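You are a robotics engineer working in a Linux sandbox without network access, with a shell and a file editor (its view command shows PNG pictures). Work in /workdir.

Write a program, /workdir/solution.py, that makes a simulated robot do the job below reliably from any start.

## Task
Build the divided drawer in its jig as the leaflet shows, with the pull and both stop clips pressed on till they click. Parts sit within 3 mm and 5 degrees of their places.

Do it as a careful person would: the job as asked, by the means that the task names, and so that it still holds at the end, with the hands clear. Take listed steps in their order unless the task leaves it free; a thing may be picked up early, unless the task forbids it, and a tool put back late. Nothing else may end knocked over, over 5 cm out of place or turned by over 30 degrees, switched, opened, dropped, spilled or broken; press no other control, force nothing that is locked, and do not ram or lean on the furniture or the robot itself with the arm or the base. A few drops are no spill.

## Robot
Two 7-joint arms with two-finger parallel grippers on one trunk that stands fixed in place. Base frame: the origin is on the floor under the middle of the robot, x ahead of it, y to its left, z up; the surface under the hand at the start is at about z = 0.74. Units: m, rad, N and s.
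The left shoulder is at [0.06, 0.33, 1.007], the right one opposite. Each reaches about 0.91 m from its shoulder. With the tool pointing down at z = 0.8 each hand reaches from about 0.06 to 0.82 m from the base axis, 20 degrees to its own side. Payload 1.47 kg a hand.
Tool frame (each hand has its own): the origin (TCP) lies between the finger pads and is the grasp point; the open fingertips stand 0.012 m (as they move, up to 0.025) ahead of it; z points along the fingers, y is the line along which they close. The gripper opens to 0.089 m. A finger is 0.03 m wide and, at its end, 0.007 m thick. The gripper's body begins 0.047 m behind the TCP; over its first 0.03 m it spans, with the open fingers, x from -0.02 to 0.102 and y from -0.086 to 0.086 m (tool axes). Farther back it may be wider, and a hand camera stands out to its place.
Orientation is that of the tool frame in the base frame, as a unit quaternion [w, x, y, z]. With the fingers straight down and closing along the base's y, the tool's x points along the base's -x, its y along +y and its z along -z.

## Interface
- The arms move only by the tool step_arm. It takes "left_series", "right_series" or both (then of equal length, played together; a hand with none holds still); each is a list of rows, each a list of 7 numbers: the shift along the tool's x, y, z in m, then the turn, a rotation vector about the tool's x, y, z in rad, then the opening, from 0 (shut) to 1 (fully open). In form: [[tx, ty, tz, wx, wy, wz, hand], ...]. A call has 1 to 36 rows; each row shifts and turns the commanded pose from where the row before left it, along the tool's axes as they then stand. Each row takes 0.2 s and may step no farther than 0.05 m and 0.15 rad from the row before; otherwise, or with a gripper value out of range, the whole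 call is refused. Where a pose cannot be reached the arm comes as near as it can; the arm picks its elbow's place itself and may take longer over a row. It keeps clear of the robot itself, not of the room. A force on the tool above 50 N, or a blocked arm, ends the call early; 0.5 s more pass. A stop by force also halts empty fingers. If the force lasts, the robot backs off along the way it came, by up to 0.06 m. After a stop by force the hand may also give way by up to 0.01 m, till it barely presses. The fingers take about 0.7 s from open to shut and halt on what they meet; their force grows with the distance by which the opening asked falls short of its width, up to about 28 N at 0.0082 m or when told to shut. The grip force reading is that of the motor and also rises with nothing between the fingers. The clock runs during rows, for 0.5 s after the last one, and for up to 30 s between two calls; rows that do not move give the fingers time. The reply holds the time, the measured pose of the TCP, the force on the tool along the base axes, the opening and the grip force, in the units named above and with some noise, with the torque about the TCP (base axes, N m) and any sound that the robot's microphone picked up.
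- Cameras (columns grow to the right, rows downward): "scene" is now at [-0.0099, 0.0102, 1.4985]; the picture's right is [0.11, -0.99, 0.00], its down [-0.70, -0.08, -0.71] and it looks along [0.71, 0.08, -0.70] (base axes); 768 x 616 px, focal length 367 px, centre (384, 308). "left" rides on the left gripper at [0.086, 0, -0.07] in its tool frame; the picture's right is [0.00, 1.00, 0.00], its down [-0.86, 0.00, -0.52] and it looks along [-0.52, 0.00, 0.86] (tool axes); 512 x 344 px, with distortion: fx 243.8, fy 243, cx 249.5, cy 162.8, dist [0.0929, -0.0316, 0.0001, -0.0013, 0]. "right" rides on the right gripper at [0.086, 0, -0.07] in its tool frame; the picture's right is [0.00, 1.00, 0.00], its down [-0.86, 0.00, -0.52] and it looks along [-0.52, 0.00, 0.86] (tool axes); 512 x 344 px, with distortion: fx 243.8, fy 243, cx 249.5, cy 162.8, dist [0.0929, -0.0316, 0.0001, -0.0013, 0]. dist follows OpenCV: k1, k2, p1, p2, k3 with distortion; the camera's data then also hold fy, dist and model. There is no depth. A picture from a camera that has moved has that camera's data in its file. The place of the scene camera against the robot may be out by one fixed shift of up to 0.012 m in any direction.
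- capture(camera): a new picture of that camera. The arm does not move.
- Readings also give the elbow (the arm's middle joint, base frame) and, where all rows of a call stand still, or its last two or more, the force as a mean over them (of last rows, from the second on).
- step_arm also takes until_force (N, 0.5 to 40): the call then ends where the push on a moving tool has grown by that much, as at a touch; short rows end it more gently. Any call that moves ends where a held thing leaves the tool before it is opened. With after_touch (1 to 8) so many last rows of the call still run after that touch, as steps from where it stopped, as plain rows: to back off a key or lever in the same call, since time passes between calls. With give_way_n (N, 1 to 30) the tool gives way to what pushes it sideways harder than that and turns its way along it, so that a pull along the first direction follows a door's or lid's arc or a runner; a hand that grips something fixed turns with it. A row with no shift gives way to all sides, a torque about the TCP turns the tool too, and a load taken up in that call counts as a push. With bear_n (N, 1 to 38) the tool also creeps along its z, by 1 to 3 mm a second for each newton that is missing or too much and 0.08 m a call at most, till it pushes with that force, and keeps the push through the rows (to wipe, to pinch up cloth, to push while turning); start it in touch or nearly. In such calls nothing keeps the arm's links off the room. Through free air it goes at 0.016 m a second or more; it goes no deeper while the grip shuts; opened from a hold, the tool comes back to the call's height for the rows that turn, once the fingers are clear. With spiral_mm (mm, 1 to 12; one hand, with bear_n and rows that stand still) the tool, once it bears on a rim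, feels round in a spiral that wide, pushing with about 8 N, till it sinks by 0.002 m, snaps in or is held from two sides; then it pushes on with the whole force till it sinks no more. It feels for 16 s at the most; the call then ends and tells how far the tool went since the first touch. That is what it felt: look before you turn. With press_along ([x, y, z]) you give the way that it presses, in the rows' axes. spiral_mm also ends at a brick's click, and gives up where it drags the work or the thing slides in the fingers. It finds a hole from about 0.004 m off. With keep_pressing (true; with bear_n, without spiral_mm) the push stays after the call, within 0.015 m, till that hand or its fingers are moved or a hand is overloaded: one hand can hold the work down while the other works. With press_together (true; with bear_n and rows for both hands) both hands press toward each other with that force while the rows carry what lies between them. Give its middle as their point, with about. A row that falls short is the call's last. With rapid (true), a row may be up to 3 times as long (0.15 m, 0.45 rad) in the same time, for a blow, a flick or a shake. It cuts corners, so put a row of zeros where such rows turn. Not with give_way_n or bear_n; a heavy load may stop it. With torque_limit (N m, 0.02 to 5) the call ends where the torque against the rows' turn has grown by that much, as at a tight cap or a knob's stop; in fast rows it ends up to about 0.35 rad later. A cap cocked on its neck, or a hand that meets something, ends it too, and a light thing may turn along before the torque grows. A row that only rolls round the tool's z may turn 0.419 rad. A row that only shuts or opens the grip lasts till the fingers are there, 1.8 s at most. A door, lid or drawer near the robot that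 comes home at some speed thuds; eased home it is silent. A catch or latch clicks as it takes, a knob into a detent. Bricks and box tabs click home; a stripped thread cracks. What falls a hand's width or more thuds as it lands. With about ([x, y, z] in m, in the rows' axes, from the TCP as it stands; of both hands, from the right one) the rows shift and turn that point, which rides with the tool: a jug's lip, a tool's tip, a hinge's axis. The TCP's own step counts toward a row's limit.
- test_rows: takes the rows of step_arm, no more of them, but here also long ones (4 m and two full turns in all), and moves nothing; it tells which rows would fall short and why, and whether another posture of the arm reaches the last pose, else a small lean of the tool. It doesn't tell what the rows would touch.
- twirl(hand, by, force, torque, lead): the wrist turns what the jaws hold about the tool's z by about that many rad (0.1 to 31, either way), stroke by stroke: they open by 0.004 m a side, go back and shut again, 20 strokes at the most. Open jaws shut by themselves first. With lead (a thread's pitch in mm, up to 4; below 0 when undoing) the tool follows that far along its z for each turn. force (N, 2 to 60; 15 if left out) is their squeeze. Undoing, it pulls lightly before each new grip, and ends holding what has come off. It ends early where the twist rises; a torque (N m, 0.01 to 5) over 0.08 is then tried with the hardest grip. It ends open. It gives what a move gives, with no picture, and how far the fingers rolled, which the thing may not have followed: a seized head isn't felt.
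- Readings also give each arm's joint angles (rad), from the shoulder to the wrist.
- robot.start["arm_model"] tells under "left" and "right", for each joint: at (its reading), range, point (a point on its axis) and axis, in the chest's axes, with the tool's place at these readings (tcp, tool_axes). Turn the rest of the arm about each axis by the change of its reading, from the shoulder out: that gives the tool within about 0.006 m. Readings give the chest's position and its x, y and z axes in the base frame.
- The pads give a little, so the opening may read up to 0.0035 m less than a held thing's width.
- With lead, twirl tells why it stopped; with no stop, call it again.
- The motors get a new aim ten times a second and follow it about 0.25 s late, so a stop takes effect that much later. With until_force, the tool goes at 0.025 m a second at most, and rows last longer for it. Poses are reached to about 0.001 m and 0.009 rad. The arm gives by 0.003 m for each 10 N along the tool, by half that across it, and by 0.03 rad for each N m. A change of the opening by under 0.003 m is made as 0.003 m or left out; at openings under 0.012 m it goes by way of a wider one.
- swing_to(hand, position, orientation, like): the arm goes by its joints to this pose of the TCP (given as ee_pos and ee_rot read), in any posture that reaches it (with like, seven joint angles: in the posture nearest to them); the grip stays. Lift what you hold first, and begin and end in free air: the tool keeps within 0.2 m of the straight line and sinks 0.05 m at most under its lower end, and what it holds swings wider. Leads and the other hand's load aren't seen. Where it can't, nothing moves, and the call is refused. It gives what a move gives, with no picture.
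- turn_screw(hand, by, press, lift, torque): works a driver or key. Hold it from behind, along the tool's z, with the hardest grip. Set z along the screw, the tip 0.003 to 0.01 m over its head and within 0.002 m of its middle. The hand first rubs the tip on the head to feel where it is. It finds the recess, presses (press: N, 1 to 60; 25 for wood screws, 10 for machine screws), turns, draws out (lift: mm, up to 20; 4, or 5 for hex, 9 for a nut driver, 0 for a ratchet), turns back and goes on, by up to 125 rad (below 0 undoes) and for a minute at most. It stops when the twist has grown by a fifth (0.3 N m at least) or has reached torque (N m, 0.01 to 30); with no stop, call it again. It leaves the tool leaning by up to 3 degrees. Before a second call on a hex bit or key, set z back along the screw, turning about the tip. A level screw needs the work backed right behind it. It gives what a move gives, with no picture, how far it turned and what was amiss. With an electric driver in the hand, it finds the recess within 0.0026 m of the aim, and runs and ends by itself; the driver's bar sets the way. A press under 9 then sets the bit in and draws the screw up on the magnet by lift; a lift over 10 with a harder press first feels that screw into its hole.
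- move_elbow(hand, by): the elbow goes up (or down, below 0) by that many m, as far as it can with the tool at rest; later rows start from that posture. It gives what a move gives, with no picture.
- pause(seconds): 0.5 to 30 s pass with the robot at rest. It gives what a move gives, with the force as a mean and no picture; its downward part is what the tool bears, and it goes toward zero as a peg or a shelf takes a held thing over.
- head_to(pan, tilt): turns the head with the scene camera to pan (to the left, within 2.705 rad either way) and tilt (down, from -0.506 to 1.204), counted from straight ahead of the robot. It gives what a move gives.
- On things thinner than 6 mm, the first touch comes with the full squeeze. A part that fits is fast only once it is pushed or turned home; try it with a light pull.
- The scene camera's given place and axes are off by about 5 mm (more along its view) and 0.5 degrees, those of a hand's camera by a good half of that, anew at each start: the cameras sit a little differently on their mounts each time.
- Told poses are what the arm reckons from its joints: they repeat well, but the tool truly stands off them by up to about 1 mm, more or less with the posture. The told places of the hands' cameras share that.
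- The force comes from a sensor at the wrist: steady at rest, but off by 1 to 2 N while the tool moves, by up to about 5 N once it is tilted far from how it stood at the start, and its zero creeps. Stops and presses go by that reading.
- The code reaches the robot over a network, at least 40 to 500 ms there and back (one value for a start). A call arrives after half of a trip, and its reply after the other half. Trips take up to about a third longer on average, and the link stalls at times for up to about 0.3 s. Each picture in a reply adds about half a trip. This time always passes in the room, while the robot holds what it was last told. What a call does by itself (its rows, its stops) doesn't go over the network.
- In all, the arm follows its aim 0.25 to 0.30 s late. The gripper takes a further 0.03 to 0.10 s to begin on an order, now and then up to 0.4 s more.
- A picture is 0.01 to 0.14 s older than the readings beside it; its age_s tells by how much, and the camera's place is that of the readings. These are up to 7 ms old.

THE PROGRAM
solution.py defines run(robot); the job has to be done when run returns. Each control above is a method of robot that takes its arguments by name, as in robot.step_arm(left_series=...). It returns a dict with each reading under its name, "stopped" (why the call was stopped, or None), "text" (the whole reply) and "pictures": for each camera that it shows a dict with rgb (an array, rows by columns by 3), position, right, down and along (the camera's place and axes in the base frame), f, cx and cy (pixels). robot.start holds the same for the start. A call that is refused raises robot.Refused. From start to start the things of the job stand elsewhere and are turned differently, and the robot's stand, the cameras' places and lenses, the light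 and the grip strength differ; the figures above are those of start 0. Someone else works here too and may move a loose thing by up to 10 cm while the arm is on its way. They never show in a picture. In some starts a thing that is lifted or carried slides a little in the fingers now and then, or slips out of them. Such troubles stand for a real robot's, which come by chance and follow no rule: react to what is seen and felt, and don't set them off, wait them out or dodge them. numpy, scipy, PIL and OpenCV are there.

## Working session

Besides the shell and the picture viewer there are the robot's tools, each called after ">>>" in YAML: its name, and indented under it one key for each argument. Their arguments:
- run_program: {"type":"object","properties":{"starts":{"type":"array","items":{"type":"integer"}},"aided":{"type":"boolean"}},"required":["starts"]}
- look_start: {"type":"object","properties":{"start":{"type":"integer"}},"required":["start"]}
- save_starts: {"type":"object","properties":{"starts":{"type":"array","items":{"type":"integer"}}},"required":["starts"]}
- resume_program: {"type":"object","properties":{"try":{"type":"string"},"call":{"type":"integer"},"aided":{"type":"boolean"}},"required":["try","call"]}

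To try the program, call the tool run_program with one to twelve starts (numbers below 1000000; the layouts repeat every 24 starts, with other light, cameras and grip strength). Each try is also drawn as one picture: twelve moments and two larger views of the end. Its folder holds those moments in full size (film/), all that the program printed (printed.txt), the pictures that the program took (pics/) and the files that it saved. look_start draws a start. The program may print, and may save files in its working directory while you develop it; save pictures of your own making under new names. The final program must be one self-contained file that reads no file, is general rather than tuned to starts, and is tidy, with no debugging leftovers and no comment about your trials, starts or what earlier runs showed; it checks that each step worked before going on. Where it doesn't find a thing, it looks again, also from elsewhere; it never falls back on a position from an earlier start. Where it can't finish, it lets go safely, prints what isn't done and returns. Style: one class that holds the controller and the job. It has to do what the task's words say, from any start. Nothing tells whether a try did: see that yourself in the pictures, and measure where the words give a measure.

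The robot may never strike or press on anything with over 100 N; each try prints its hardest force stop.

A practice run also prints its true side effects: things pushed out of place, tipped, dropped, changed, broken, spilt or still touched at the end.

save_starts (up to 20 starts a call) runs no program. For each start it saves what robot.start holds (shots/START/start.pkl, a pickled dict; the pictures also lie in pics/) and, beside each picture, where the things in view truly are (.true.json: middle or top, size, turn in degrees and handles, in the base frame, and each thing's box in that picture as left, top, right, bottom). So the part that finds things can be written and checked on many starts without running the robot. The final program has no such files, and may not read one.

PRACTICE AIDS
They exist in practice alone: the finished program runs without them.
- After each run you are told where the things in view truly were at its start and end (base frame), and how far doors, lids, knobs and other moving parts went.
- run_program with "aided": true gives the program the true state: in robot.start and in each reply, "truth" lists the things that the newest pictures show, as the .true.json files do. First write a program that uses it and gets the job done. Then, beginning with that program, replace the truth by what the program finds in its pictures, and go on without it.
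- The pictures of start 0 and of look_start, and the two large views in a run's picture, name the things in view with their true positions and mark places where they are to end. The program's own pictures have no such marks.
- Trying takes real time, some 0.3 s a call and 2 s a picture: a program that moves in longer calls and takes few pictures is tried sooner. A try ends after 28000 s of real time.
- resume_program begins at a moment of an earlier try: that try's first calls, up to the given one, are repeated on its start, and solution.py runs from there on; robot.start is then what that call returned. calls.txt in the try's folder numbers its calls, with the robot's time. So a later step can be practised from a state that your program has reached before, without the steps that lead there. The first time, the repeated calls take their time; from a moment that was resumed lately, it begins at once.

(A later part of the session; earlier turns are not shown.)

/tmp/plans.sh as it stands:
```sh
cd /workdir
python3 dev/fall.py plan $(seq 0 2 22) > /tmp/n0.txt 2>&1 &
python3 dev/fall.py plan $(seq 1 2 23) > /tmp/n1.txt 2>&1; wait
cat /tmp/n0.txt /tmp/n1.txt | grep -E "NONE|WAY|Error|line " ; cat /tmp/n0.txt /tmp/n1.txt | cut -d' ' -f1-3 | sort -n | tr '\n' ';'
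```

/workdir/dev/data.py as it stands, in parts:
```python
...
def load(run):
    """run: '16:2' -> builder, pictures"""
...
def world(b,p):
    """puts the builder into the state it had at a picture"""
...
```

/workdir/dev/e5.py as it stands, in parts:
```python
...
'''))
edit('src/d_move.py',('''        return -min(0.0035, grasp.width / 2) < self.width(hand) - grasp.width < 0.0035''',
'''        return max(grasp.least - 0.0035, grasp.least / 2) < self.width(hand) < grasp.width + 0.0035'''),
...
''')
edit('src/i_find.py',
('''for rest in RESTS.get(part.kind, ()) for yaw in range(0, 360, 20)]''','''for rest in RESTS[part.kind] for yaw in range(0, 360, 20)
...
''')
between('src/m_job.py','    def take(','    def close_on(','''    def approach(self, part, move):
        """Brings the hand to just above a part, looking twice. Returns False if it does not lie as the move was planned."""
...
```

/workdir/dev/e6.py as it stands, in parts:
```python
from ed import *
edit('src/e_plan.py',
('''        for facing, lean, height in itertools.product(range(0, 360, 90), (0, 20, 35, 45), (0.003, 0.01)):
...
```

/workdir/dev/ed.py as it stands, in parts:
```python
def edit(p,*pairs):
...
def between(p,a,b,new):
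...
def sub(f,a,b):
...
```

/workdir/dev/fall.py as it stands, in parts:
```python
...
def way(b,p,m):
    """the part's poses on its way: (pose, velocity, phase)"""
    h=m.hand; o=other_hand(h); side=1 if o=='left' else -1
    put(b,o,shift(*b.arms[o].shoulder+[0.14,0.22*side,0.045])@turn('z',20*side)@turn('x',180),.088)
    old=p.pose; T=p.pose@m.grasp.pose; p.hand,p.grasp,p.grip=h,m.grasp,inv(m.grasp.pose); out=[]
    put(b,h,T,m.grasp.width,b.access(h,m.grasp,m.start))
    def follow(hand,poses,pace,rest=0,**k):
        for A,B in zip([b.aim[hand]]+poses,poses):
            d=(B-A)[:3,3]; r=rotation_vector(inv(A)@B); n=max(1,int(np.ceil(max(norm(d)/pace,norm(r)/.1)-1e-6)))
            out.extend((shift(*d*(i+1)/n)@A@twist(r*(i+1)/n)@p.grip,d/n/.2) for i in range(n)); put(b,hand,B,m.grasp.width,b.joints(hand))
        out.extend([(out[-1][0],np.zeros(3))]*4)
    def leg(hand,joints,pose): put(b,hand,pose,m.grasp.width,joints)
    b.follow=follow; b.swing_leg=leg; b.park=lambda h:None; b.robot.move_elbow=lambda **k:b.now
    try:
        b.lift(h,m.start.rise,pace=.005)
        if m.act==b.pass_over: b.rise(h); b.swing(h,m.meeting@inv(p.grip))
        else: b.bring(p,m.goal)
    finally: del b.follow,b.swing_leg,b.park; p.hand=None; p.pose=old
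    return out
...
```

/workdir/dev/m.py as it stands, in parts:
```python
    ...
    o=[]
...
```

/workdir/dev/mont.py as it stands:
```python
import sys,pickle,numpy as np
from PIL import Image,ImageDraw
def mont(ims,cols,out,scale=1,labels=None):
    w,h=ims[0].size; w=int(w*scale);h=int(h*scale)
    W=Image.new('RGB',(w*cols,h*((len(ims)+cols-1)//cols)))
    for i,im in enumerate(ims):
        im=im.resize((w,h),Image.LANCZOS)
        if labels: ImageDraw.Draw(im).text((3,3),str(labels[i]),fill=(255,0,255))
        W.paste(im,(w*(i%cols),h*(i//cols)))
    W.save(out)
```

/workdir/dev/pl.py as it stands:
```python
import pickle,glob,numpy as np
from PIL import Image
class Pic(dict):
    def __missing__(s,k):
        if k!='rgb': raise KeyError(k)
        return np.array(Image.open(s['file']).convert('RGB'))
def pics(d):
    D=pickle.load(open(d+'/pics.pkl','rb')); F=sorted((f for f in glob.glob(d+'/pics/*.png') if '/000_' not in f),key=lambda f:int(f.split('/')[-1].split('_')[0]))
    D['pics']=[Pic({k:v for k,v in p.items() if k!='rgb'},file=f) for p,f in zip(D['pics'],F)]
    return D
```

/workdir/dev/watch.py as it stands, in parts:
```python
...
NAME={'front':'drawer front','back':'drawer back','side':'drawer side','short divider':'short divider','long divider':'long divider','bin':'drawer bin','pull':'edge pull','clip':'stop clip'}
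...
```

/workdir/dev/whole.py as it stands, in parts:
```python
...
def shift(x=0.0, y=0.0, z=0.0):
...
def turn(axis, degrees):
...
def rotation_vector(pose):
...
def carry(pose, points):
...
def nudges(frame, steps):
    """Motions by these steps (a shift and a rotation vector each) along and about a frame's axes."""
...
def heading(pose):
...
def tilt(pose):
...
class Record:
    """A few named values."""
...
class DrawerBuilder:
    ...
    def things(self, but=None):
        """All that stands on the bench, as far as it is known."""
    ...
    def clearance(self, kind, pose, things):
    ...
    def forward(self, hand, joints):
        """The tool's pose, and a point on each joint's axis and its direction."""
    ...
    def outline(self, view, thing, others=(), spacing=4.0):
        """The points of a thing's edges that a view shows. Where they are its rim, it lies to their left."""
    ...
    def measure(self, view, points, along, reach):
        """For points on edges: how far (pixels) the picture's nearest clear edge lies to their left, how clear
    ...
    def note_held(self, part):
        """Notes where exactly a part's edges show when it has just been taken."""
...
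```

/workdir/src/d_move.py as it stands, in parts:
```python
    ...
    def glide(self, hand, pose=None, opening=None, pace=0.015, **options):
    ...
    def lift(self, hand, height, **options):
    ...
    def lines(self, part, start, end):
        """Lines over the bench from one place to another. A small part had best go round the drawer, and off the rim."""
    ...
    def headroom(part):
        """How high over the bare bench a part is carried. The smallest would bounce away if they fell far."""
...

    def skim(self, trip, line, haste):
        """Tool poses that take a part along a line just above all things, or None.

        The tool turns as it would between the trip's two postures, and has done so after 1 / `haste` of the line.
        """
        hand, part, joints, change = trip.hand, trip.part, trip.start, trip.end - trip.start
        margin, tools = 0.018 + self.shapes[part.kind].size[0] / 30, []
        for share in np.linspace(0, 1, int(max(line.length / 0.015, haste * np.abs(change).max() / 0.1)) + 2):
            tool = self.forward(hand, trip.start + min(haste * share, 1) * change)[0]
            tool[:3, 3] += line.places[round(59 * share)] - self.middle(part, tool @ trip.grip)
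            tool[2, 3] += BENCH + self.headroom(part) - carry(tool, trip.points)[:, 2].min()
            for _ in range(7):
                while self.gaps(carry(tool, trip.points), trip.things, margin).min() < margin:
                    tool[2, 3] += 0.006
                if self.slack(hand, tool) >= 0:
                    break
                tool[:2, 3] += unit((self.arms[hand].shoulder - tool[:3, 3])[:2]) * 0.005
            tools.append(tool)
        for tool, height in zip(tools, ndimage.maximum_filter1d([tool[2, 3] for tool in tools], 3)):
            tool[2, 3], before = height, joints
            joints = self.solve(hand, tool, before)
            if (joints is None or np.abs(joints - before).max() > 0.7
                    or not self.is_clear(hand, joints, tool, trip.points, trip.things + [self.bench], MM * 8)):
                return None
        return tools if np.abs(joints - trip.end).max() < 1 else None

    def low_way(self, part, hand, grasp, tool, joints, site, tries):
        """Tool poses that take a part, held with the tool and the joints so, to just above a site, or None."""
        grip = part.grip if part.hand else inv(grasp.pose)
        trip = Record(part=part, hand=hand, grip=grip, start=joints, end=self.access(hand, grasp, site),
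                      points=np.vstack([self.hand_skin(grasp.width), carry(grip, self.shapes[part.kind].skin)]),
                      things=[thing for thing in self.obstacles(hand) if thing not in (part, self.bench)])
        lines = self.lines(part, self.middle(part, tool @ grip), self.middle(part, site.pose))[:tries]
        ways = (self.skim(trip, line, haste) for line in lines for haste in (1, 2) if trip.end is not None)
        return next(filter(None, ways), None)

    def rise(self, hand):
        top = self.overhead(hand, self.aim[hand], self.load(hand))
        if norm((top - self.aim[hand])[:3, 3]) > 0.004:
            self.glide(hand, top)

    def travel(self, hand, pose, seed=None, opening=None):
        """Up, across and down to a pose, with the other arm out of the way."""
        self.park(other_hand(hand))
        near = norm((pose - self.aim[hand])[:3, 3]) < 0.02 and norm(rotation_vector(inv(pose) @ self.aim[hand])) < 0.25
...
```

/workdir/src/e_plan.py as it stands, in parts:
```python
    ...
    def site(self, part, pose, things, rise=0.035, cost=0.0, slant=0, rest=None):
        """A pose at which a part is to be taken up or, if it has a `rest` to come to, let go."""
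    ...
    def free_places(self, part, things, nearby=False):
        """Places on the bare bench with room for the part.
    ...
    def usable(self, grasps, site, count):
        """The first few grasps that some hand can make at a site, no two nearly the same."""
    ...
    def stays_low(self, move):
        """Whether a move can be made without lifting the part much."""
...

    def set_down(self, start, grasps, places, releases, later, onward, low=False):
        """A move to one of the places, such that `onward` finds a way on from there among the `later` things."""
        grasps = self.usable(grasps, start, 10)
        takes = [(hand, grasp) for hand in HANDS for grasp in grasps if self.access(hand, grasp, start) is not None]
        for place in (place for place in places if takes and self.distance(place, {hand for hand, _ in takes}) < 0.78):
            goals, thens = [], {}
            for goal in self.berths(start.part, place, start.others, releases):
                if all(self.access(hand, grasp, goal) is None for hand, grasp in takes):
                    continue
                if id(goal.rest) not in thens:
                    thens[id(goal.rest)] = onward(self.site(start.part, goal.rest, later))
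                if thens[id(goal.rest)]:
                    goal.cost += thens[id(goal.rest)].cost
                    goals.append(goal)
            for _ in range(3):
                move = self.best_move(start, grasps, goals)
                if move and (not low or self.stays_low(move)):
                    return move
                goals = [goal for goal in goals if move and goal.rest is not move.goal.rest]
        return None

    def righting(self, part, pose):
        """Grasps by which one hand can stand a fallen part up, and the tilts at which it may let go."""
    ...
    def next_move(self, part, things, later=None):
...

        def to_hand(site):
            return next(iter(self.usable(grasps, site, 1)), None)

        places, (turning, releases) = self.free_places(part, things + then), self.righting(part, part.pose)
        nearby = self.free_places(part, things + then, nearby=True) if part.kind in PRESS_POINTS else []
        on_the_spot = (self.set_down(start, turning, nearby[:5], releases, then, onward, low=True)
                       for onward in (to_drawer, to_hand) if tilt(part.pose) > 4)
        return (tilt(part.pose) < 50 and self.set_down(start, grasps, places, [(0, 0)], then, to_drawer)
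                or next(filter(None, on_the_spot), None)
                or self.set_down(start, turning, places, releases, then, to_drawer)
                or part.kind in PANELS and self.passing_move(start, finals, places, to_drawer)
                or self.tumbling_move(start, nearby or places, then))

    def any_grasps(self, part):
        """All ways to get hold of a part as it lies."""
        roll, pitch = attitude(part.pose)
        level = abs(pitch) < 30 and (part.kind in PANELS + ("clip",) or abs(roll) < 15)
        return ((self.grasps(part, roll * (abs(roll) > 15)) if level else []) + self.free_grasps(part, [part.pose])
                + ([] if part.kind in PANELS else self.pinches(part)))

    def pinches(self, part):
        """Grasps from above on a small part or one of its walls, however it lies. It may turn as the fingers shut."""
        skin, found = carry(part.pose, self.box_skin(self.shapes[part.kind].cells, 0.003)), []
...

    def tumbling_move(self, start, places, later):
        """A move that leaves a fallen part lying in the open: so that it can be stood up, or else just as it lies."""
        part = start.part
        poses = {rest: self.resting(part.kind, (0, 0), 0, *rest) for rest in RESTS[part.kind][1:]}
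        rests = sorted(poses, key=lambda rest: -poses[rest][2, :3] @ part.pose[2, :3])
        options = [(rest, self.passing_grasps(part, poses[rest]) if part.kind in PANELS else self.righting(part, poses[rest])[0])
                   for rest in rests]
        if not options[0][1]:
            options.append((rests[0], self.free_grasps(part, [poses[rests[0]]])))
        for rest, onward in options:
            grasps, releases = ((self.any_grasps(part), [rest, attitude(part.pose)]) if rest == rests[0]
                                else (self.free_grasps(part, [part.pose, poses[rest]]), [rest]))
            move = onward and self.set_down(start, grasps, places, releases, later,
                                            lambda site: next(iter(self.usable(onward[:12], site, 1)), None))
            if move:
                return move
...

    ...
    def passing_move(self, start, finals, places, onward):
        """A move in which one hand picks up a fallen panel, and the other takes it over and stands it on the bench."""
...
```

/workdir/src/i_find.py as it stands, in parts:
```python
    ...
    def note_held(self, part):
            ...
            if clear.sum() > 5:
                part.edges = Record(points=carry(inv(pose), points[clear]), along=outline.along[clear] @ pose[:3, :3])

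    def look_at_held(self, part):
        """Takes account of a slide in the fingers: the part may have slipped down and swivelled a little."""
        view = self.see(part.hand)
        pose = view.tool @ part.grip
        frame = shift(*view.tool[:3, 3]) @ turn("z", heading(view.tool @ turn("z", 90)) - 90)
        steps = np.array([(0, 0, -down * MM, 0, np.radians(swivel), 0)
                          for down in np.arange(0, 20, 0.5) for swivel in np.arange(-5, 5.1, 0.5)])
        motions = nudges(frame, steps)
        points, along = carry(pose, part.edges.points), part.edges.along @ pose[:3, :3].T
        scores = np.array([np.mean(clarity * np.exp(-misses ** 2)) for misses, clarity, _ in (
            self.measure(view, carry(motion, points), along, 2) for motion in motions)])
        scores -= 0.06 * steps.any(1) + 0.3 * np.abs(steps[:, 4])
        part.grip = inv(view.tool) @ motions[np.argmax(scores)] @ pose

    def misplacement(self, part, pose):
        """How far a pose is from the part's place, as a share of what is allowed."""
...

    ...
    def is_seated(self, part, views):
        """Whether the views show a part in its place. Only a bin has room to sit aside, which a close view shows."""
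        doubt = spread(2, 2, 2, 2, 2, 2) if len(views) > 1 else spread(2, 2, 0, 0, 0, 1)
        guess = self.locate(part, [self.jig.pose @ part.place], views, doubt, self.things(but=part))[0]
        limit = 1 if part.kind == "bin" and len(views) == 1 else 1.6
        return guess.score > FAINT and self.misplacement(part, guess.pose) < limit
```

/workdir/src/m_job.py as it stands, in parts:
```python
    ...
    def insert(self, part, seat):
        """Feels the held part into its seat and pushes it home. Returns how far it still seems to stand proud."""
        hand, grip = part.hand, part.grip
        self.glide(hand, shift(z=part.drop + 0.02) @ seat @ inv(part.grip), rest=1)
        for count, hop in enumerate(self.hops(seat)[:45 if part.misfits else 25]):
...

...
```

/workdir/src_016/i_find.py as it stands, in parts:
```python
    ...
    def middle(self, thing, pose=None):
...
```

```bash
cd /workdir && python3 - <<'E'
import sys; sys.path.insert(0,'dev')
from ed import *
sub('d_move.py','''    def skim(self, trip, line, haste):
        """Tool poses that take a part along a line just above all things, or None.

        The tool turns as it would between the trip's two postures, and has done so after 1 / `haste` of the line.
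        """
        hand, part, joints, change = trip.hand, trip.part, trip.start, trip.end - trip.start
        margin, tools = 0.018 + self.shapes[part.kind].size[0] / 30, []
        for share in np.linspace(0, 1, int(max(line.length / 0.015, haste * np.abs(change).max() / 0.1)) + 2):
            tool = self.forward(hand, trip.start + min(haste * share, 1) * change)[0]
            tool[:3, 3] += line.places[round(59 * share)] - self.middle(part, tool @ trip.grip)
''','''    def skim(self, trip, line, shares):
        """Tool poses that take a part along a line just above all things, or None.

        For each, `shares` tells how much of the line is done, and how much of the turn between the trip's postures.
        """
        hand, part, joints = trip.hand, trip.part, trip.start
        margin, tools = 0.018 + self.shapes[part.kind].size[0] / 30, []
        for moved, turned in shares:
            tool = self.forward(hand, trip.start + turned * (trip.end - trip.start))[0]
            tool[:3, 3] += line.places[round(59 * moved)] - self.middle(part, tool @ trip.grip)
''')
between('src/d_move.py','''        lines = self.lines(part, self.middle(part, tool @ grip), self.middle(part, site.pose))[:tries]''','    def rise(self, hand):','''        lines = self.lines(part, self.middle(part, tool @ grip), self.middle(part, site.pose))
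        for line in lines[:tries] if trip.end is not None else ():
            moves, turns = int(line.length / 0.015) + 2, int(np.abs(trip.end - joints).max() / 0.1) + 2
            orders = [np.linspace((0, 0), (1, 1), max(moves, turns)),
                      np.vstack([np.linspace((0, 0), (0, 1), turns), np.linspace((0, 1), (1, 1), moves)[1:]]),
                      np.vstack([np.linspace((0, 0), (1, 0), moves), np.linspace((1, 0), (1, 1), turns)[1:]])]
            ways = list(filter(None, (self.skim(trip, line, shares) for shares in orders)))
            if ways:
                return min(ways, key=lambda way: sum((self.middle(part, pose @ grip)[2] - BENCH) ** 2 for pose in way))
        return None

''')
sub('e_plan.py','''    def set_down(self, start, grasps, places, releases, later, onward, low=False):
        """A move to one of the places, such that `onward` finds a way on from there among the `later` things."""''','''    def set_down(self, start, grasps, places, releases, later, onward, check=bool):
        """A move to one of the places that passes a check, and from which `onward` finds a way among `later` things."""''')
sub('e_plan.py','''                if move and (not low or self.stays_low(move)):''','''                if move and check(move):''')
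between('src/e_plan.py','        def to_hand(site):','    def any_grasps(','''        def to_hand(site):
            return next(iter(self.usable(grasps, site, 1)), None)

        def on_the_spot(site, spots, onward=to_hand):
            turning, releases = self.righting(part, site.pose)
            return self.set_down(site, turning, spots, releases, then, onward, self.stays_low)

        def leads_on(move):
            return on_the_spot(self.site(part, move.goal.rest, then), [self.middle(part, move.goal.rest)])

        places = self.free_places(part, things + then)
        nearby = self.free_places(part, things + then, nearby=True) if part.kind in PRESS_POINTS else []
        move = tilt(part.pose) < 50 and self.set_down(start, grasps, places, [(0, 0)], then, to_drawer)
        if not move and nearby and tilt(part.pose) > 4:
            move = (on_the_spot(start, nearby[:3], to_drawer) or on_the_spot(start, nearby[:3])
                    or self.tumbling_move(start, nearby[:12], then, leads_on))
        turning, releases = self.righting(part, part.pose)
        return (move or self.set_down(start, turning, places, releases, then, to_drawer)
                or part.kind in PANELS and self.passing_move(start, finals, places, to_drawer)
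                or self.tumbling_move(start, places, then))

''')
sub('e_plan.py','''    def tumbling_move(self, start, places, later):''','''    def tumbling_move(self, start, places, later, check=bool):''')
sub('e_plan.py','''lambda site: next(iter(self.usable(onward[:12], site, 1)), None))''','''lambda site: next(iter(self.usable(onward[:12], site, 1)), None), check)''')
# held part: wider search, always from the grip as it was taken
between('src/i_find.py','    def look_at_held(self, part):','    def misplacement(','''    def look_at_held(self, part):
        """Takes account of a slide in the fingers since the part was taken: down, and with a little swivel."""
        view = self.see(part.hand)
        pose = view.tool @ part.edges.grip
        frame = shift(*view.tool[:3, 3]) @ turn("z", heading(view.tool @ turn("z", 90)) - 90)
        steps = np.array([(0, 0, -down * MM, 0, np.radians(swivel), 0)
                          for down in np.arange(0, 28, 0.5) for swivel in np.arange(-8, 8.1, 0.5)])
        motions = nudges(frame, steps)
        points, along = carry(pose, part.edges.points), part.edges.along @ pose[:3, :3].T
        scores = np.array([np.mean(clarity * np.exp(-misses ** 2)) for misses, clarity, _ in (
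            self.measure(view, carry(motion, points), along, 2) for motion in motions)])
        scores -= 0.06 * steps.any(1) + 0.3 * np.abs(steps[:, 4])
        part.grip = inv(view.tool) @ motions[np.argmax(scores)] @ pose

''')
sub('i_find.py','''                part.edges = Record(points=carry(inv(pose), points[clear]), along=outline.along[clear] @ pose[:3, :3])''','''                part.edges = Record(grip=part.grip, points=carry(inv(pose), points[clear]),
                                    along=outline.along[clear] @ pose[:3, :3])''')
sub('i_find.py','''        """Whether the views show a part in its place. Only a bin has room to sit aside, which a close view shows."""''','''        """Whether the views show a part in its place. One close view tells no height, but is exact."""''')
sub('i_find.py','''        limit = 1 if part.kind == "bin" and len(views) == 1 else 1.6
        return guess.score > FAINT and self.misplacement(part, guess.pose) < limit''','''        return guess.score > FAINT and self.misplacement(part, guess.pose) < (1.6 if len(views) > 1 else 1)''')
sub('m_job.py','''        self.glide(hand, shift(z=part.drop + 0.02) @ seat @ inv(part.grip), rest=1)''','''        self.glide(hand, shift(z=part.drop + (0.03 if part.kind in PANELS else 0.02)) @ seat @ inv(part.grip), rest=1)''')
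edit('dev/fall.py',("        b.lift(h,m.start.rise,pace=.005)\n","        alone=b.clearance(p.kind,shift(z=.012)@old,m.start.others)>.01; hh=b.headroom(p) if alone and p.kind in PRESS_POINTS else m.start.rise\n        b.lift(h,hh,pace=hh/7)\n"))
E
grep -n "HELD" runs/023_start204/log.txt | head -3 | cut -c1-100; grep -n "SEATED right clip\|SEATED left clip" runs/02[03]*/log.txt | awk '{print $5,$7}' | tr '\n' ';'; cat dev/data.py | head -50
```

```text
159:HELD back slide [-12.4  -0.1  12.3] [-0.   0.5  0. ] at [756. -22. 801.] yaw 89.5 tilt 0.9 | tru
180:HELD back slide [-5.2 -0.   5.4] [-0.  3.  0.] at [756. -24. 794.] yaw 89.9 tilt 2.7 | truth-est
201:HELD back slide [-13.    0.2  14.6] [-0. -4.  0.] at [761. -16. 778.] yaw 90.0 tilt 3.7 | truth-
1.69 0.41;1.73 0.26;1.74 0.42;1.40 0.54;1.67 0.39;1.99 1.14;1.67 0.42;1.60 0.50;1.78 0.55;1.91 0.27;1.65 0.54;1.23 0.74;1.90 0.38;1.74 0.61;1.50 0.23;1.44 0.91;1.67 0.31;1.62 0.28;1.75 0.25;1.47 0.60;1.75 0.27;1.65 0.46;1.47 0.30;1.71 0.70;1.51 0.64;1.77 0.38;1.76 0.31;1.74 0.32;1.52 0.76;1.91 0.32;1.73 0.39;1.77 0.31;1.83 0.25;1.75 0.40;1.34 0.52;1.96 0.34;1.60 0.42;1.51 0.54;1.51 0.65;import sys; sys.path.insert(0,'/workdir/dev')
from harness import *
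import plan_test as PT, pl
from PIL import Image
np.set_printoptions(precision=2,suppress=True,linewidth=200)
class FR: Refused=KeyError
S0=pickle.load(open('/workdir/shots/0/start.pkl','rb')); r0=FR(); r0.start=S0; N0=shift(.0862,0,-.0695); N0[:3,:3]=Rotation.from_matrix(np.transpose([[0,1,0],[-.8561,0,-.5168],[-.5168,0,.8561]])).as_matrix(); NOM=dict(left=N0,right=N0)
def load(run):
    """run: '16:2' -> builder, pictures"""
    a,st=run.split(':'); d=pl.pics(f'/workdir/runs/{int(a):03d}_start{st}')
    r=FR(); r.start=dict(d['start']); P=d['pics']
    r.start['pictures']=S0['pictures']
    b=DrawerBuilder(r)
    b.cameras=NOM
    for p in P:
        if p['cam'] in HANDS:
            T=b.camera_pose(p)@inv(N0); x,y,z,w=Rotation.from_matrix(T[:3,:3]).as_quat(); p['now']={**p['now'],p['cam']+'_ee_pos':T[:3,3],p['cam']+'_ee_rot':[w,x,y,z]}
    if os.path.exists('/workdir/dev/mounts.pkl'):
        M=pickle.load(open('/workdir/dev/mounts.pkl','rb'))
        for h in HANDS+('scene',): b.mounts[h]=M.get((run,h),np.eye(4))
    return b,P
def world(b,p):
    """puts the builder into the state it had at a picture"""
    b.now=p['now']; b.fixtures=[]
    for n,k,T,h,g in p['world']:
        q=next((q for q in b.parts if q.name==n),None)
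        if q: q.pose,q.hand,q.grip=T,h,g; q.seen,q.stood,q.done=p.get('extra',{}).get(n,(None,None,False))
        else:
            f=b.add_fixture(k,T)
            if k=='jig': b.jig=f
            if k=='bench': b.bench=f
    g=np.array([(x,y) for x in np.arange(-.22,.3,.01) for y in np.arange(-.6,.6,.01)]); b.bare=np.c_[g+b.jig.pose[:2,3],np.full(len(g),.1)]; b.bare_tree=cKDTree(b.bare[:,:2])
def save(ims,cols,f='/workdir/dev/a.png'):
    h=max(i.shape[0] for i in ims); w=max(i.shape[1] for i in ims); rows=-(-len(ims)//cols)
    o=np.zeros((rows*h,cols*w,3),np.uint8)
    for k,i in enumerate(ims):
        i=np.clip(i,0,255).astype(np.uint8); i=i if i.ndim==3 else np.dstack([i]*3)
        o[k//cols*h:k//cols*h+i.shape[0],k%cols*w:k%cols*w+i.shape[1]]=i
    Image.fromarray(o).save(f)
R16=['16:%d'%k for k in (2,4,8,11,13,19,20,21)]; R15=['15:9','15:18','15:3']
def view(b,p):
    b.now=p['now']; return b.make_view(p['cam'],p)
def draw(b,v,outs,sc=2,box=None,cols=((255,0,0),(0,255,255),(255,0,255),(0,0,255))):
    im=cv2.resize(v.image,None,fx=sc,fy=sc,interpolation=cv2.INTER_CUBIC).clip(0,255).astype(np.uint8)
    for k,P in enumerate(outs):
        for u in b.project(v,P)[0]:
            if abs(u).max()<2000: cv2.circle(im,tuple(np.round(((u+.5)*sc-.5)*16).astype(int).tolist()),12,cols[k%4],-1,cv2.LINE_AA,4)
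    return im if box is None else im[max(0,int(box[1]*sc)):int(box[3]*sc),max(0,int(box[0]*sc)):int(box[2]*sc)]
```

```bash
cd /workdir && cat > dev/held.py <<'E'
"""dev only: replays the looks at held parts on logged pictures"""
from data import *
from watch import NAME
E=[]
for run in sys.argv[1:]:
    b,P=load(run)
    for i,p in enumerate(P):
        tag=p['tag'].split(' <')[0]
        if not tag.startswith(('note_held','look_at_held')): continue
        world(b,p); b.mounts=dict(p['mounts']); part=next(q for q in b.parts if q.name==tag.split(':')[1]); b.see=lambda h:view(b,p)
        if tag.startswith('note'): b.note_held(part); continue
        b.look_at_held(part); T=b.tool(part.hand)@part.grip; c=b.middle(part,T); d=part.grip@inv(part.edges.grip)
        t=min((t for t in p['truth'] if t['name']==NAME[part.kind]),key=lambda t:norm(t['centre']-c)); e=(t['centre']-c)*1e3; E.append(e)
        if abs(e).max()>3 or abs(tilt(T)-t['tilt'])>1.6 and tilt(T)<10: print(run,i,part.name,'err',e.round(1),'tilt %.1f/%d'%(tilt(T),t['tilt']),'turn',np.degrees(rotation_vector(d))[1].round(1))
print(len(E),np.std(E,0))
E
cd dev && time python3 held.py 23:204 23:209 23:208 23:206 2>&1 | tail -40
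```

```text
23:204 37 back err [ 1.7  5.1 -6.8] tilt 1.0/2 turn 0.5
23:204 38 back err [ 1.1  6.4 -5.3] tilt 0.4/4 turn 0.5
23:204 39 back err [ -0.1   5.9 -18.7] tilt 1.8/3 turn 1.5
23:204 46 front err [-0.2  3.8 -1.5] tilt 0.8/0 turn 0.5
23:204 47 front err [ 0.2  5.1 -2.2] tilt 2.3/1 turn 2.0
23:204 48 front err [-0.1  4.2 -2.2] tilt 0.6/2 turn 1.5
23:204 55 left side err [ 3.2  0.3 11. ] tilt 0.6/25 turn -0.0
23:204 56 left side err [3.9 0.3 2.2] tilt 0.3/25 turn 0.0
23:204 57 left side err [ 3.8  0.1 11.9] tilt 1.0/25 turn -1.0
23:204 58 left side err [ 3.6 -0.1  1.7] tilt 0.4/25 turn 0.0
23:204 59 left side err [ 3.6  0.5 11.7] tilt 0.4/25 turn 0.0
23:204 60 left side err [4.3 0.5 2.1] tilt 0.5/26 turn 0.0
23:204 119 far long divider err [ 0.6  3.8 -0.1] tilt 0.2/0 turn -0.0
23:204 128 near long divider err [ 0.4  2.2 -1.5] tilt 2.0/0 turn -2.0
23:209 116 near long divider err [-1.6  0.1  4.8] tilt 0.3/0 turn -0.0
23:209 188 right clip err [-0.2 -0.7  0.8] tilt 0.3/2 turn -0.0
23:208 55 left side err [-1.9  0.1 -0.6] tilt 2.2/4 turn 2.0
23:208 79 far long divider err [-1.2  4.4  3.3] tilt 0.6/0 turn -0.5
23:206 41 back err [ 0.1 -0.5 -0.8] tilt 4.1/2 turn 4.5
23:206 141 yellow bin err [ 3.2  0.4 -0.4] tilt 0.2/2 turn 0.0
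89 [1.53 1.78 3.19]
real	1m45.986s
user	1m44.243s
sys	0m1.295s
```

```bash
cd /workdir && (sh /tmp/plans.sh > /tmp/plans.out 2>&1; cd dev; python3 ways.py clip | sed 's/w24//g' > /tmp/ways.out 2>&1) ; cat /tmp/plans.out
```

```text
Still running in the background as job /tmp/bash_jobs.1000/fddc8820e3a8 (pid 15523).
```

```bash
cd /workdir && grep -E "pic (3[5-7]|5[3-6]) " runs/023_start204/log.txt | cut -c1-80; python3 dev/m.py 23:204 36,37,39,53,54,55 3 1
```

```text
116 pic 35 left approach:back < make_move:back < advance:back rss490 17:17:40
121 pic 36 left note_held:back < take:back < make_move:back rss490 17:17:45
130 pic 37 left look_at_held:back < insert:back < seat:back rss490 17:18:02
290 pic 53 right note_held:left side < take:left side < make_move:left side rss4
294 pic 54 right look_at_held:left side < insert:left side < seat:left side rss4
319 pic 55 right look_at_held:left side < insert:left side < seat:left side rss4
344 pic 56 right look_at_held:left side < insert:left side < seat:left side rss4
334
```

View /workdir/dev/a.png

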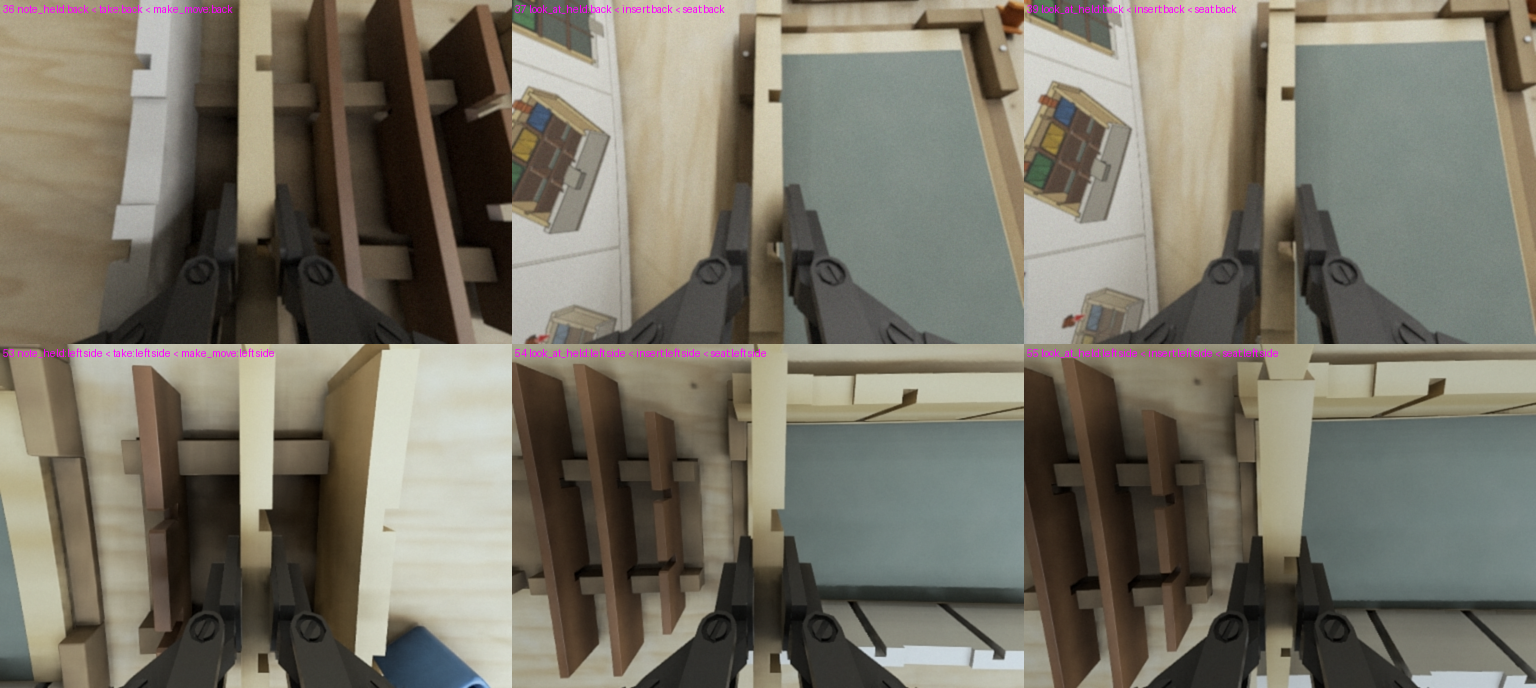

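```bash
ls /tmp/bash_jobs.1000/fddc8820e3a8; cat /tmp/bash_jobs.1000/fddc8820e3a8/rc; echo; cat /tmp/plans.out | cut -c1-220 | tail -80; echo; cat /tmp/ways.out | cut -c1-200 | tail -120
```

```text
pid
rc
stderr
stdout
waiter
0

0 17 160s;1 18 375s;2 17 48s;3 18 136s;4 18 76s;5 18 131s;6 19 226s;7 17 125s;8 20 320s;9 18 104s;10 16 26s;11 18 169s;12 17 128s;13 19 69s;14 18 62s;15 21 227s;16 17 33s;17 18 145s;18 20 126s;19 18 153s;20 17 40s;21 18 

0 J0.61,0.08 l(129,-305) R-34>65 h33 n43 rim334 ov0; l(130,-309) R40 h108 n79 rim304 ov0; r(-164,-375) L-34>65 h32 n56 rim55 ov0; r(-119,-389) L20 h108 n57 rim105 ov0
1 J0.41,-0.02 l(-178,-94) L0>0 h92 n47 rim45 ov0; l(-109,-209) L0>0w32 h92 n51 rim75 ov0; l(-149,-179) L59>-40 h56 n77 rim75 ov0; l(-149,-179) L20 h108 n97 rim75 ov0; r(278,-408) R-34>65 h32 n49 rim18
2 J0.66,-0.02 l(-180,-159) R0>0 h50 n32 rim45 ov0; l(-119,-219) R54>-40 h54 n48 rim105 ov0; l(-119,-219) L10 h108 n96 rim75 ov0; r(-28,-468) R59>-40 h31 n51 rim195 ov0; r(-29,-469) R10 h108 n66 rim195
3 J0.46,0.03 l(-78,-185) R45>45w14 h86 n25 rim115 ov0; l(-109,-239) R59>-40 h55 n86 rim115 ov0; l(-109,-239) L0 h108 n82 rim115 ov0; r(-175,-218) L0>0 h20 n22 rim45 ov0; r(-129,-229) L59>-40 h45 n53 r
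4 J0.61,0.03 l(-141,-60) R20skew>20 h104 n41 rim85 ov0; l(-109,-209) R59>-35 h57 n50 rim115 ov0; l(-109,-209) L0 h126 n96 rim75 ov0; r(-154,-128) L-34>65 h57 n80 rim65 ov0; r(-109,-209) R0 h108 n65 ri
5 J0.66,-0.02 l(-146,-122) R20>20w14 h98 n40 rim75 ov0; l(-109,-209) R59>-40 h32 n74 rim105 ov0; l(-119,-309) L30 h108 n92 rim75 ov0; r(-197,-342) R-34>65 h38 n45 rim25 ov0; r(-119,-389) R10 h108 n53 
6 J0.51,-0.02 l(-200,-124) L0>0 h44 n27 rim25 ov0; l(-119,-219) L0>0 h44 n32 rim105 ov0; l(-119,-219) L-39>60 h44 n56 rim105 ov0; l(-119,-219) L0 h108 n92 rim75 ov0; r(151,-413) R59>-40 h32 n48 rim314
7 J0.46,0.03 l(-131,-232) R-39>55 h55 n49 rim95 ov0; l(-119,-229) L0 h132 n81 rim105 ov0; r(-43,-436) R0>0 h20 n18 rim185 ov0; r(-39,-439) R54>-40 h31 n45 rim185 ov0; r(-39,-439) R0 h138 n52 rim185 ov
8 J0.71,0.08 l(147,-160) R40>40w14 h74 n42 rim75 ov0; l(-149,-149) L0>0w32 h50 n53 rim75 ov0; l(-109,-209) R0>0 h26 n23 rim105 ov0; l(-119,-309) R59>-40 h31 n48 rim105 ov0; l(-119,-309) L20 h108 n99 r
9 J0.71,-0.07 l(-26,-183) R0>0w14 h56 n21 rim125 ov0; l(-99,-199) R-34>65 h63 n50 rim115 ov0; l(-109,-209) R40 h111 n81 rim65 ov0; r(135,-502) R-34>65 h41 n60 rim145 ov0; r(-79,-449) R20 h108 n50 rim1
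10 J0.46,-0.07 l(-180,55) L59>-40 h31 n50 rim45 ov0; l(-169,50) L10 h108 n78 rim55 ov0; r(180,-284) R-34>65 h32 n50 rim284 ov0; r(180,-279) R0 h108 n38 rim284 ov5
11 J0.71,-0.07 l(81,-179) R30>30w22 h98 n33 rim115 ov0; l(-109,-209) R-39>55 h56 n45 rim115 ov0; l(-109,-209) R40 h112 n80 rim65 ov0; r(-175,-277) R59>-40 h54 n56 rim45 ov0; r(-139,-279) R20 h108 n43 
12 J0.66,-0.02 l(-145,-167) R59>-35 h52 n53 rim75 ov0; l(-109,-209) L10 h108 n95 rim75 ov0; r(-205,-267) R59>-40 h37 n49 rim15 ov0; r(-139,-269) R10 h108 n62 rim85 ov0
13 J0.71,0.03 l(-141,28) L20>20w32 h104 n31 rim85 ov0; l(-109,200) L-39>55 h56 n46 rim115 ov0; l(-109,200) L20 h109 n41 rim115 ov9; r(-171,-41) L-34>65 h32 n71 rim55 ov0; r(-159,-39) R30 h108 n59 rim6
14 J0.46,0.03 l(-149,-236) L0>0 h20 n30 rim75 ov0; l(-139,-239) L59>-40 h31 n53 rim85 ov0; l(-129,-239) L0 h156 n86 rim95 ov0; r(-69,-440) R0>0 h20 n28 rim155 ov0; r(-69,-439) R59>-40 h55 n50 rim155 o
15 J0.71,0.08 l(-169,-64) R10>10 h38 n28 rim55 ov0; l(-159,-59) R10>10 h98 n32 rim65 ov0; l(-109,-209) R-34>65 h48 n70 rim115 ov0; l(-109,-209) L20 h108 n96 rim75 ov0; r(-199,-181) L-34>65 h29 n48 rim
16 J0.66,0.08 l(-183,-113) L0>0 h44 n55 rim45 ov0; l(-169,-109) L59>-40 h31 n52 rim55 ov0; l(-159,-109) L10 h108 n83 rim65 ov0; r(-115,-499) R-34>65 h32 n50 rim105 ov0; r(-109,-499) R20 h108 n49 rim11
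17 J0.66,-0.12 l(-143,-136) R0>0w32 h98 n42 rim85 ov0; l(-109,-209) R-39>60 h61 n76 rim115 ov0; l(-109,-209) R20 h108 n64 rim115 ov0; r(-175,-202) R-34>65 h44 n49 rim45 ov0; r(-119,-219) R10 h108 n67 
18 J0.66,-0.12 l(-142,-158) R0>0 h92 n61 rim85 ov0; l(-109,-209) R59>-35 h54 n48 rim115 ov0; l(-109,-209) R20 h108 n66 rim115 ov0; r(-11,-180) R10>10w32 h56 n28 rim125 ov0; r(-99,-199) R-34>65 h60 n49
19 J0.71,-0.02 l(-179,-226) R59>-40 h56 n49 rim45 ov0; l(-139,-239) L20 h108 n101 rim75 ov0; r(-190,-386) R-39>55 h31 n70 rim35 ov0; r(-119,-399) R20 h108 n47 rim105 ov8
20 J0.56,0.03 l(97,-440) R0>0 h20 n20 rim300 ov0; l(90,-439) R-34>65 h32 n47 rim300 ov0; l(90,-439) R20 h108 n96 rim300 ov0; r(-184,-493) R54>-40 h31 n45 rim45 ov0; r(-109,-489) R0 h108 n60 rim115 ov0
21 J0.66,-0.02 l(86,-181) R30>36w27 h87 n34 rim115 ov0; l(-109,-209) R59>-40 h37 n68 rim115 ov0; l(-109,-209) R30 h108 n93 rim115 ov0; r(-190,-402) R59>-40 h32 n66 rim35 ov0; r(-119,-399) R10 h108 n68
22 J0.46,0.03 l(-193,33) L0>0 h44 n26 rim25 ov0; l(-200,80) L54>-40 h31 n51 rim25 ov0; l(-190,80) L0 h114 n73 rim35 ov0; r(-42,-535) R-34>65 h31 n50 rim185 ov0; r(-39,-539) R0 h108 n60 rim185 ov0
23 J0.61,-0.07 l(-188,-40) L-34>65 h32 n52 rim35 ov0; l(-179,-39) L10 h108 n78 rim45 ov0; r(-89,-371) R59>-40 h31 n44 rim115 ov0; r(-109,-399) R0 h120 n53 rim115 ov0
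```

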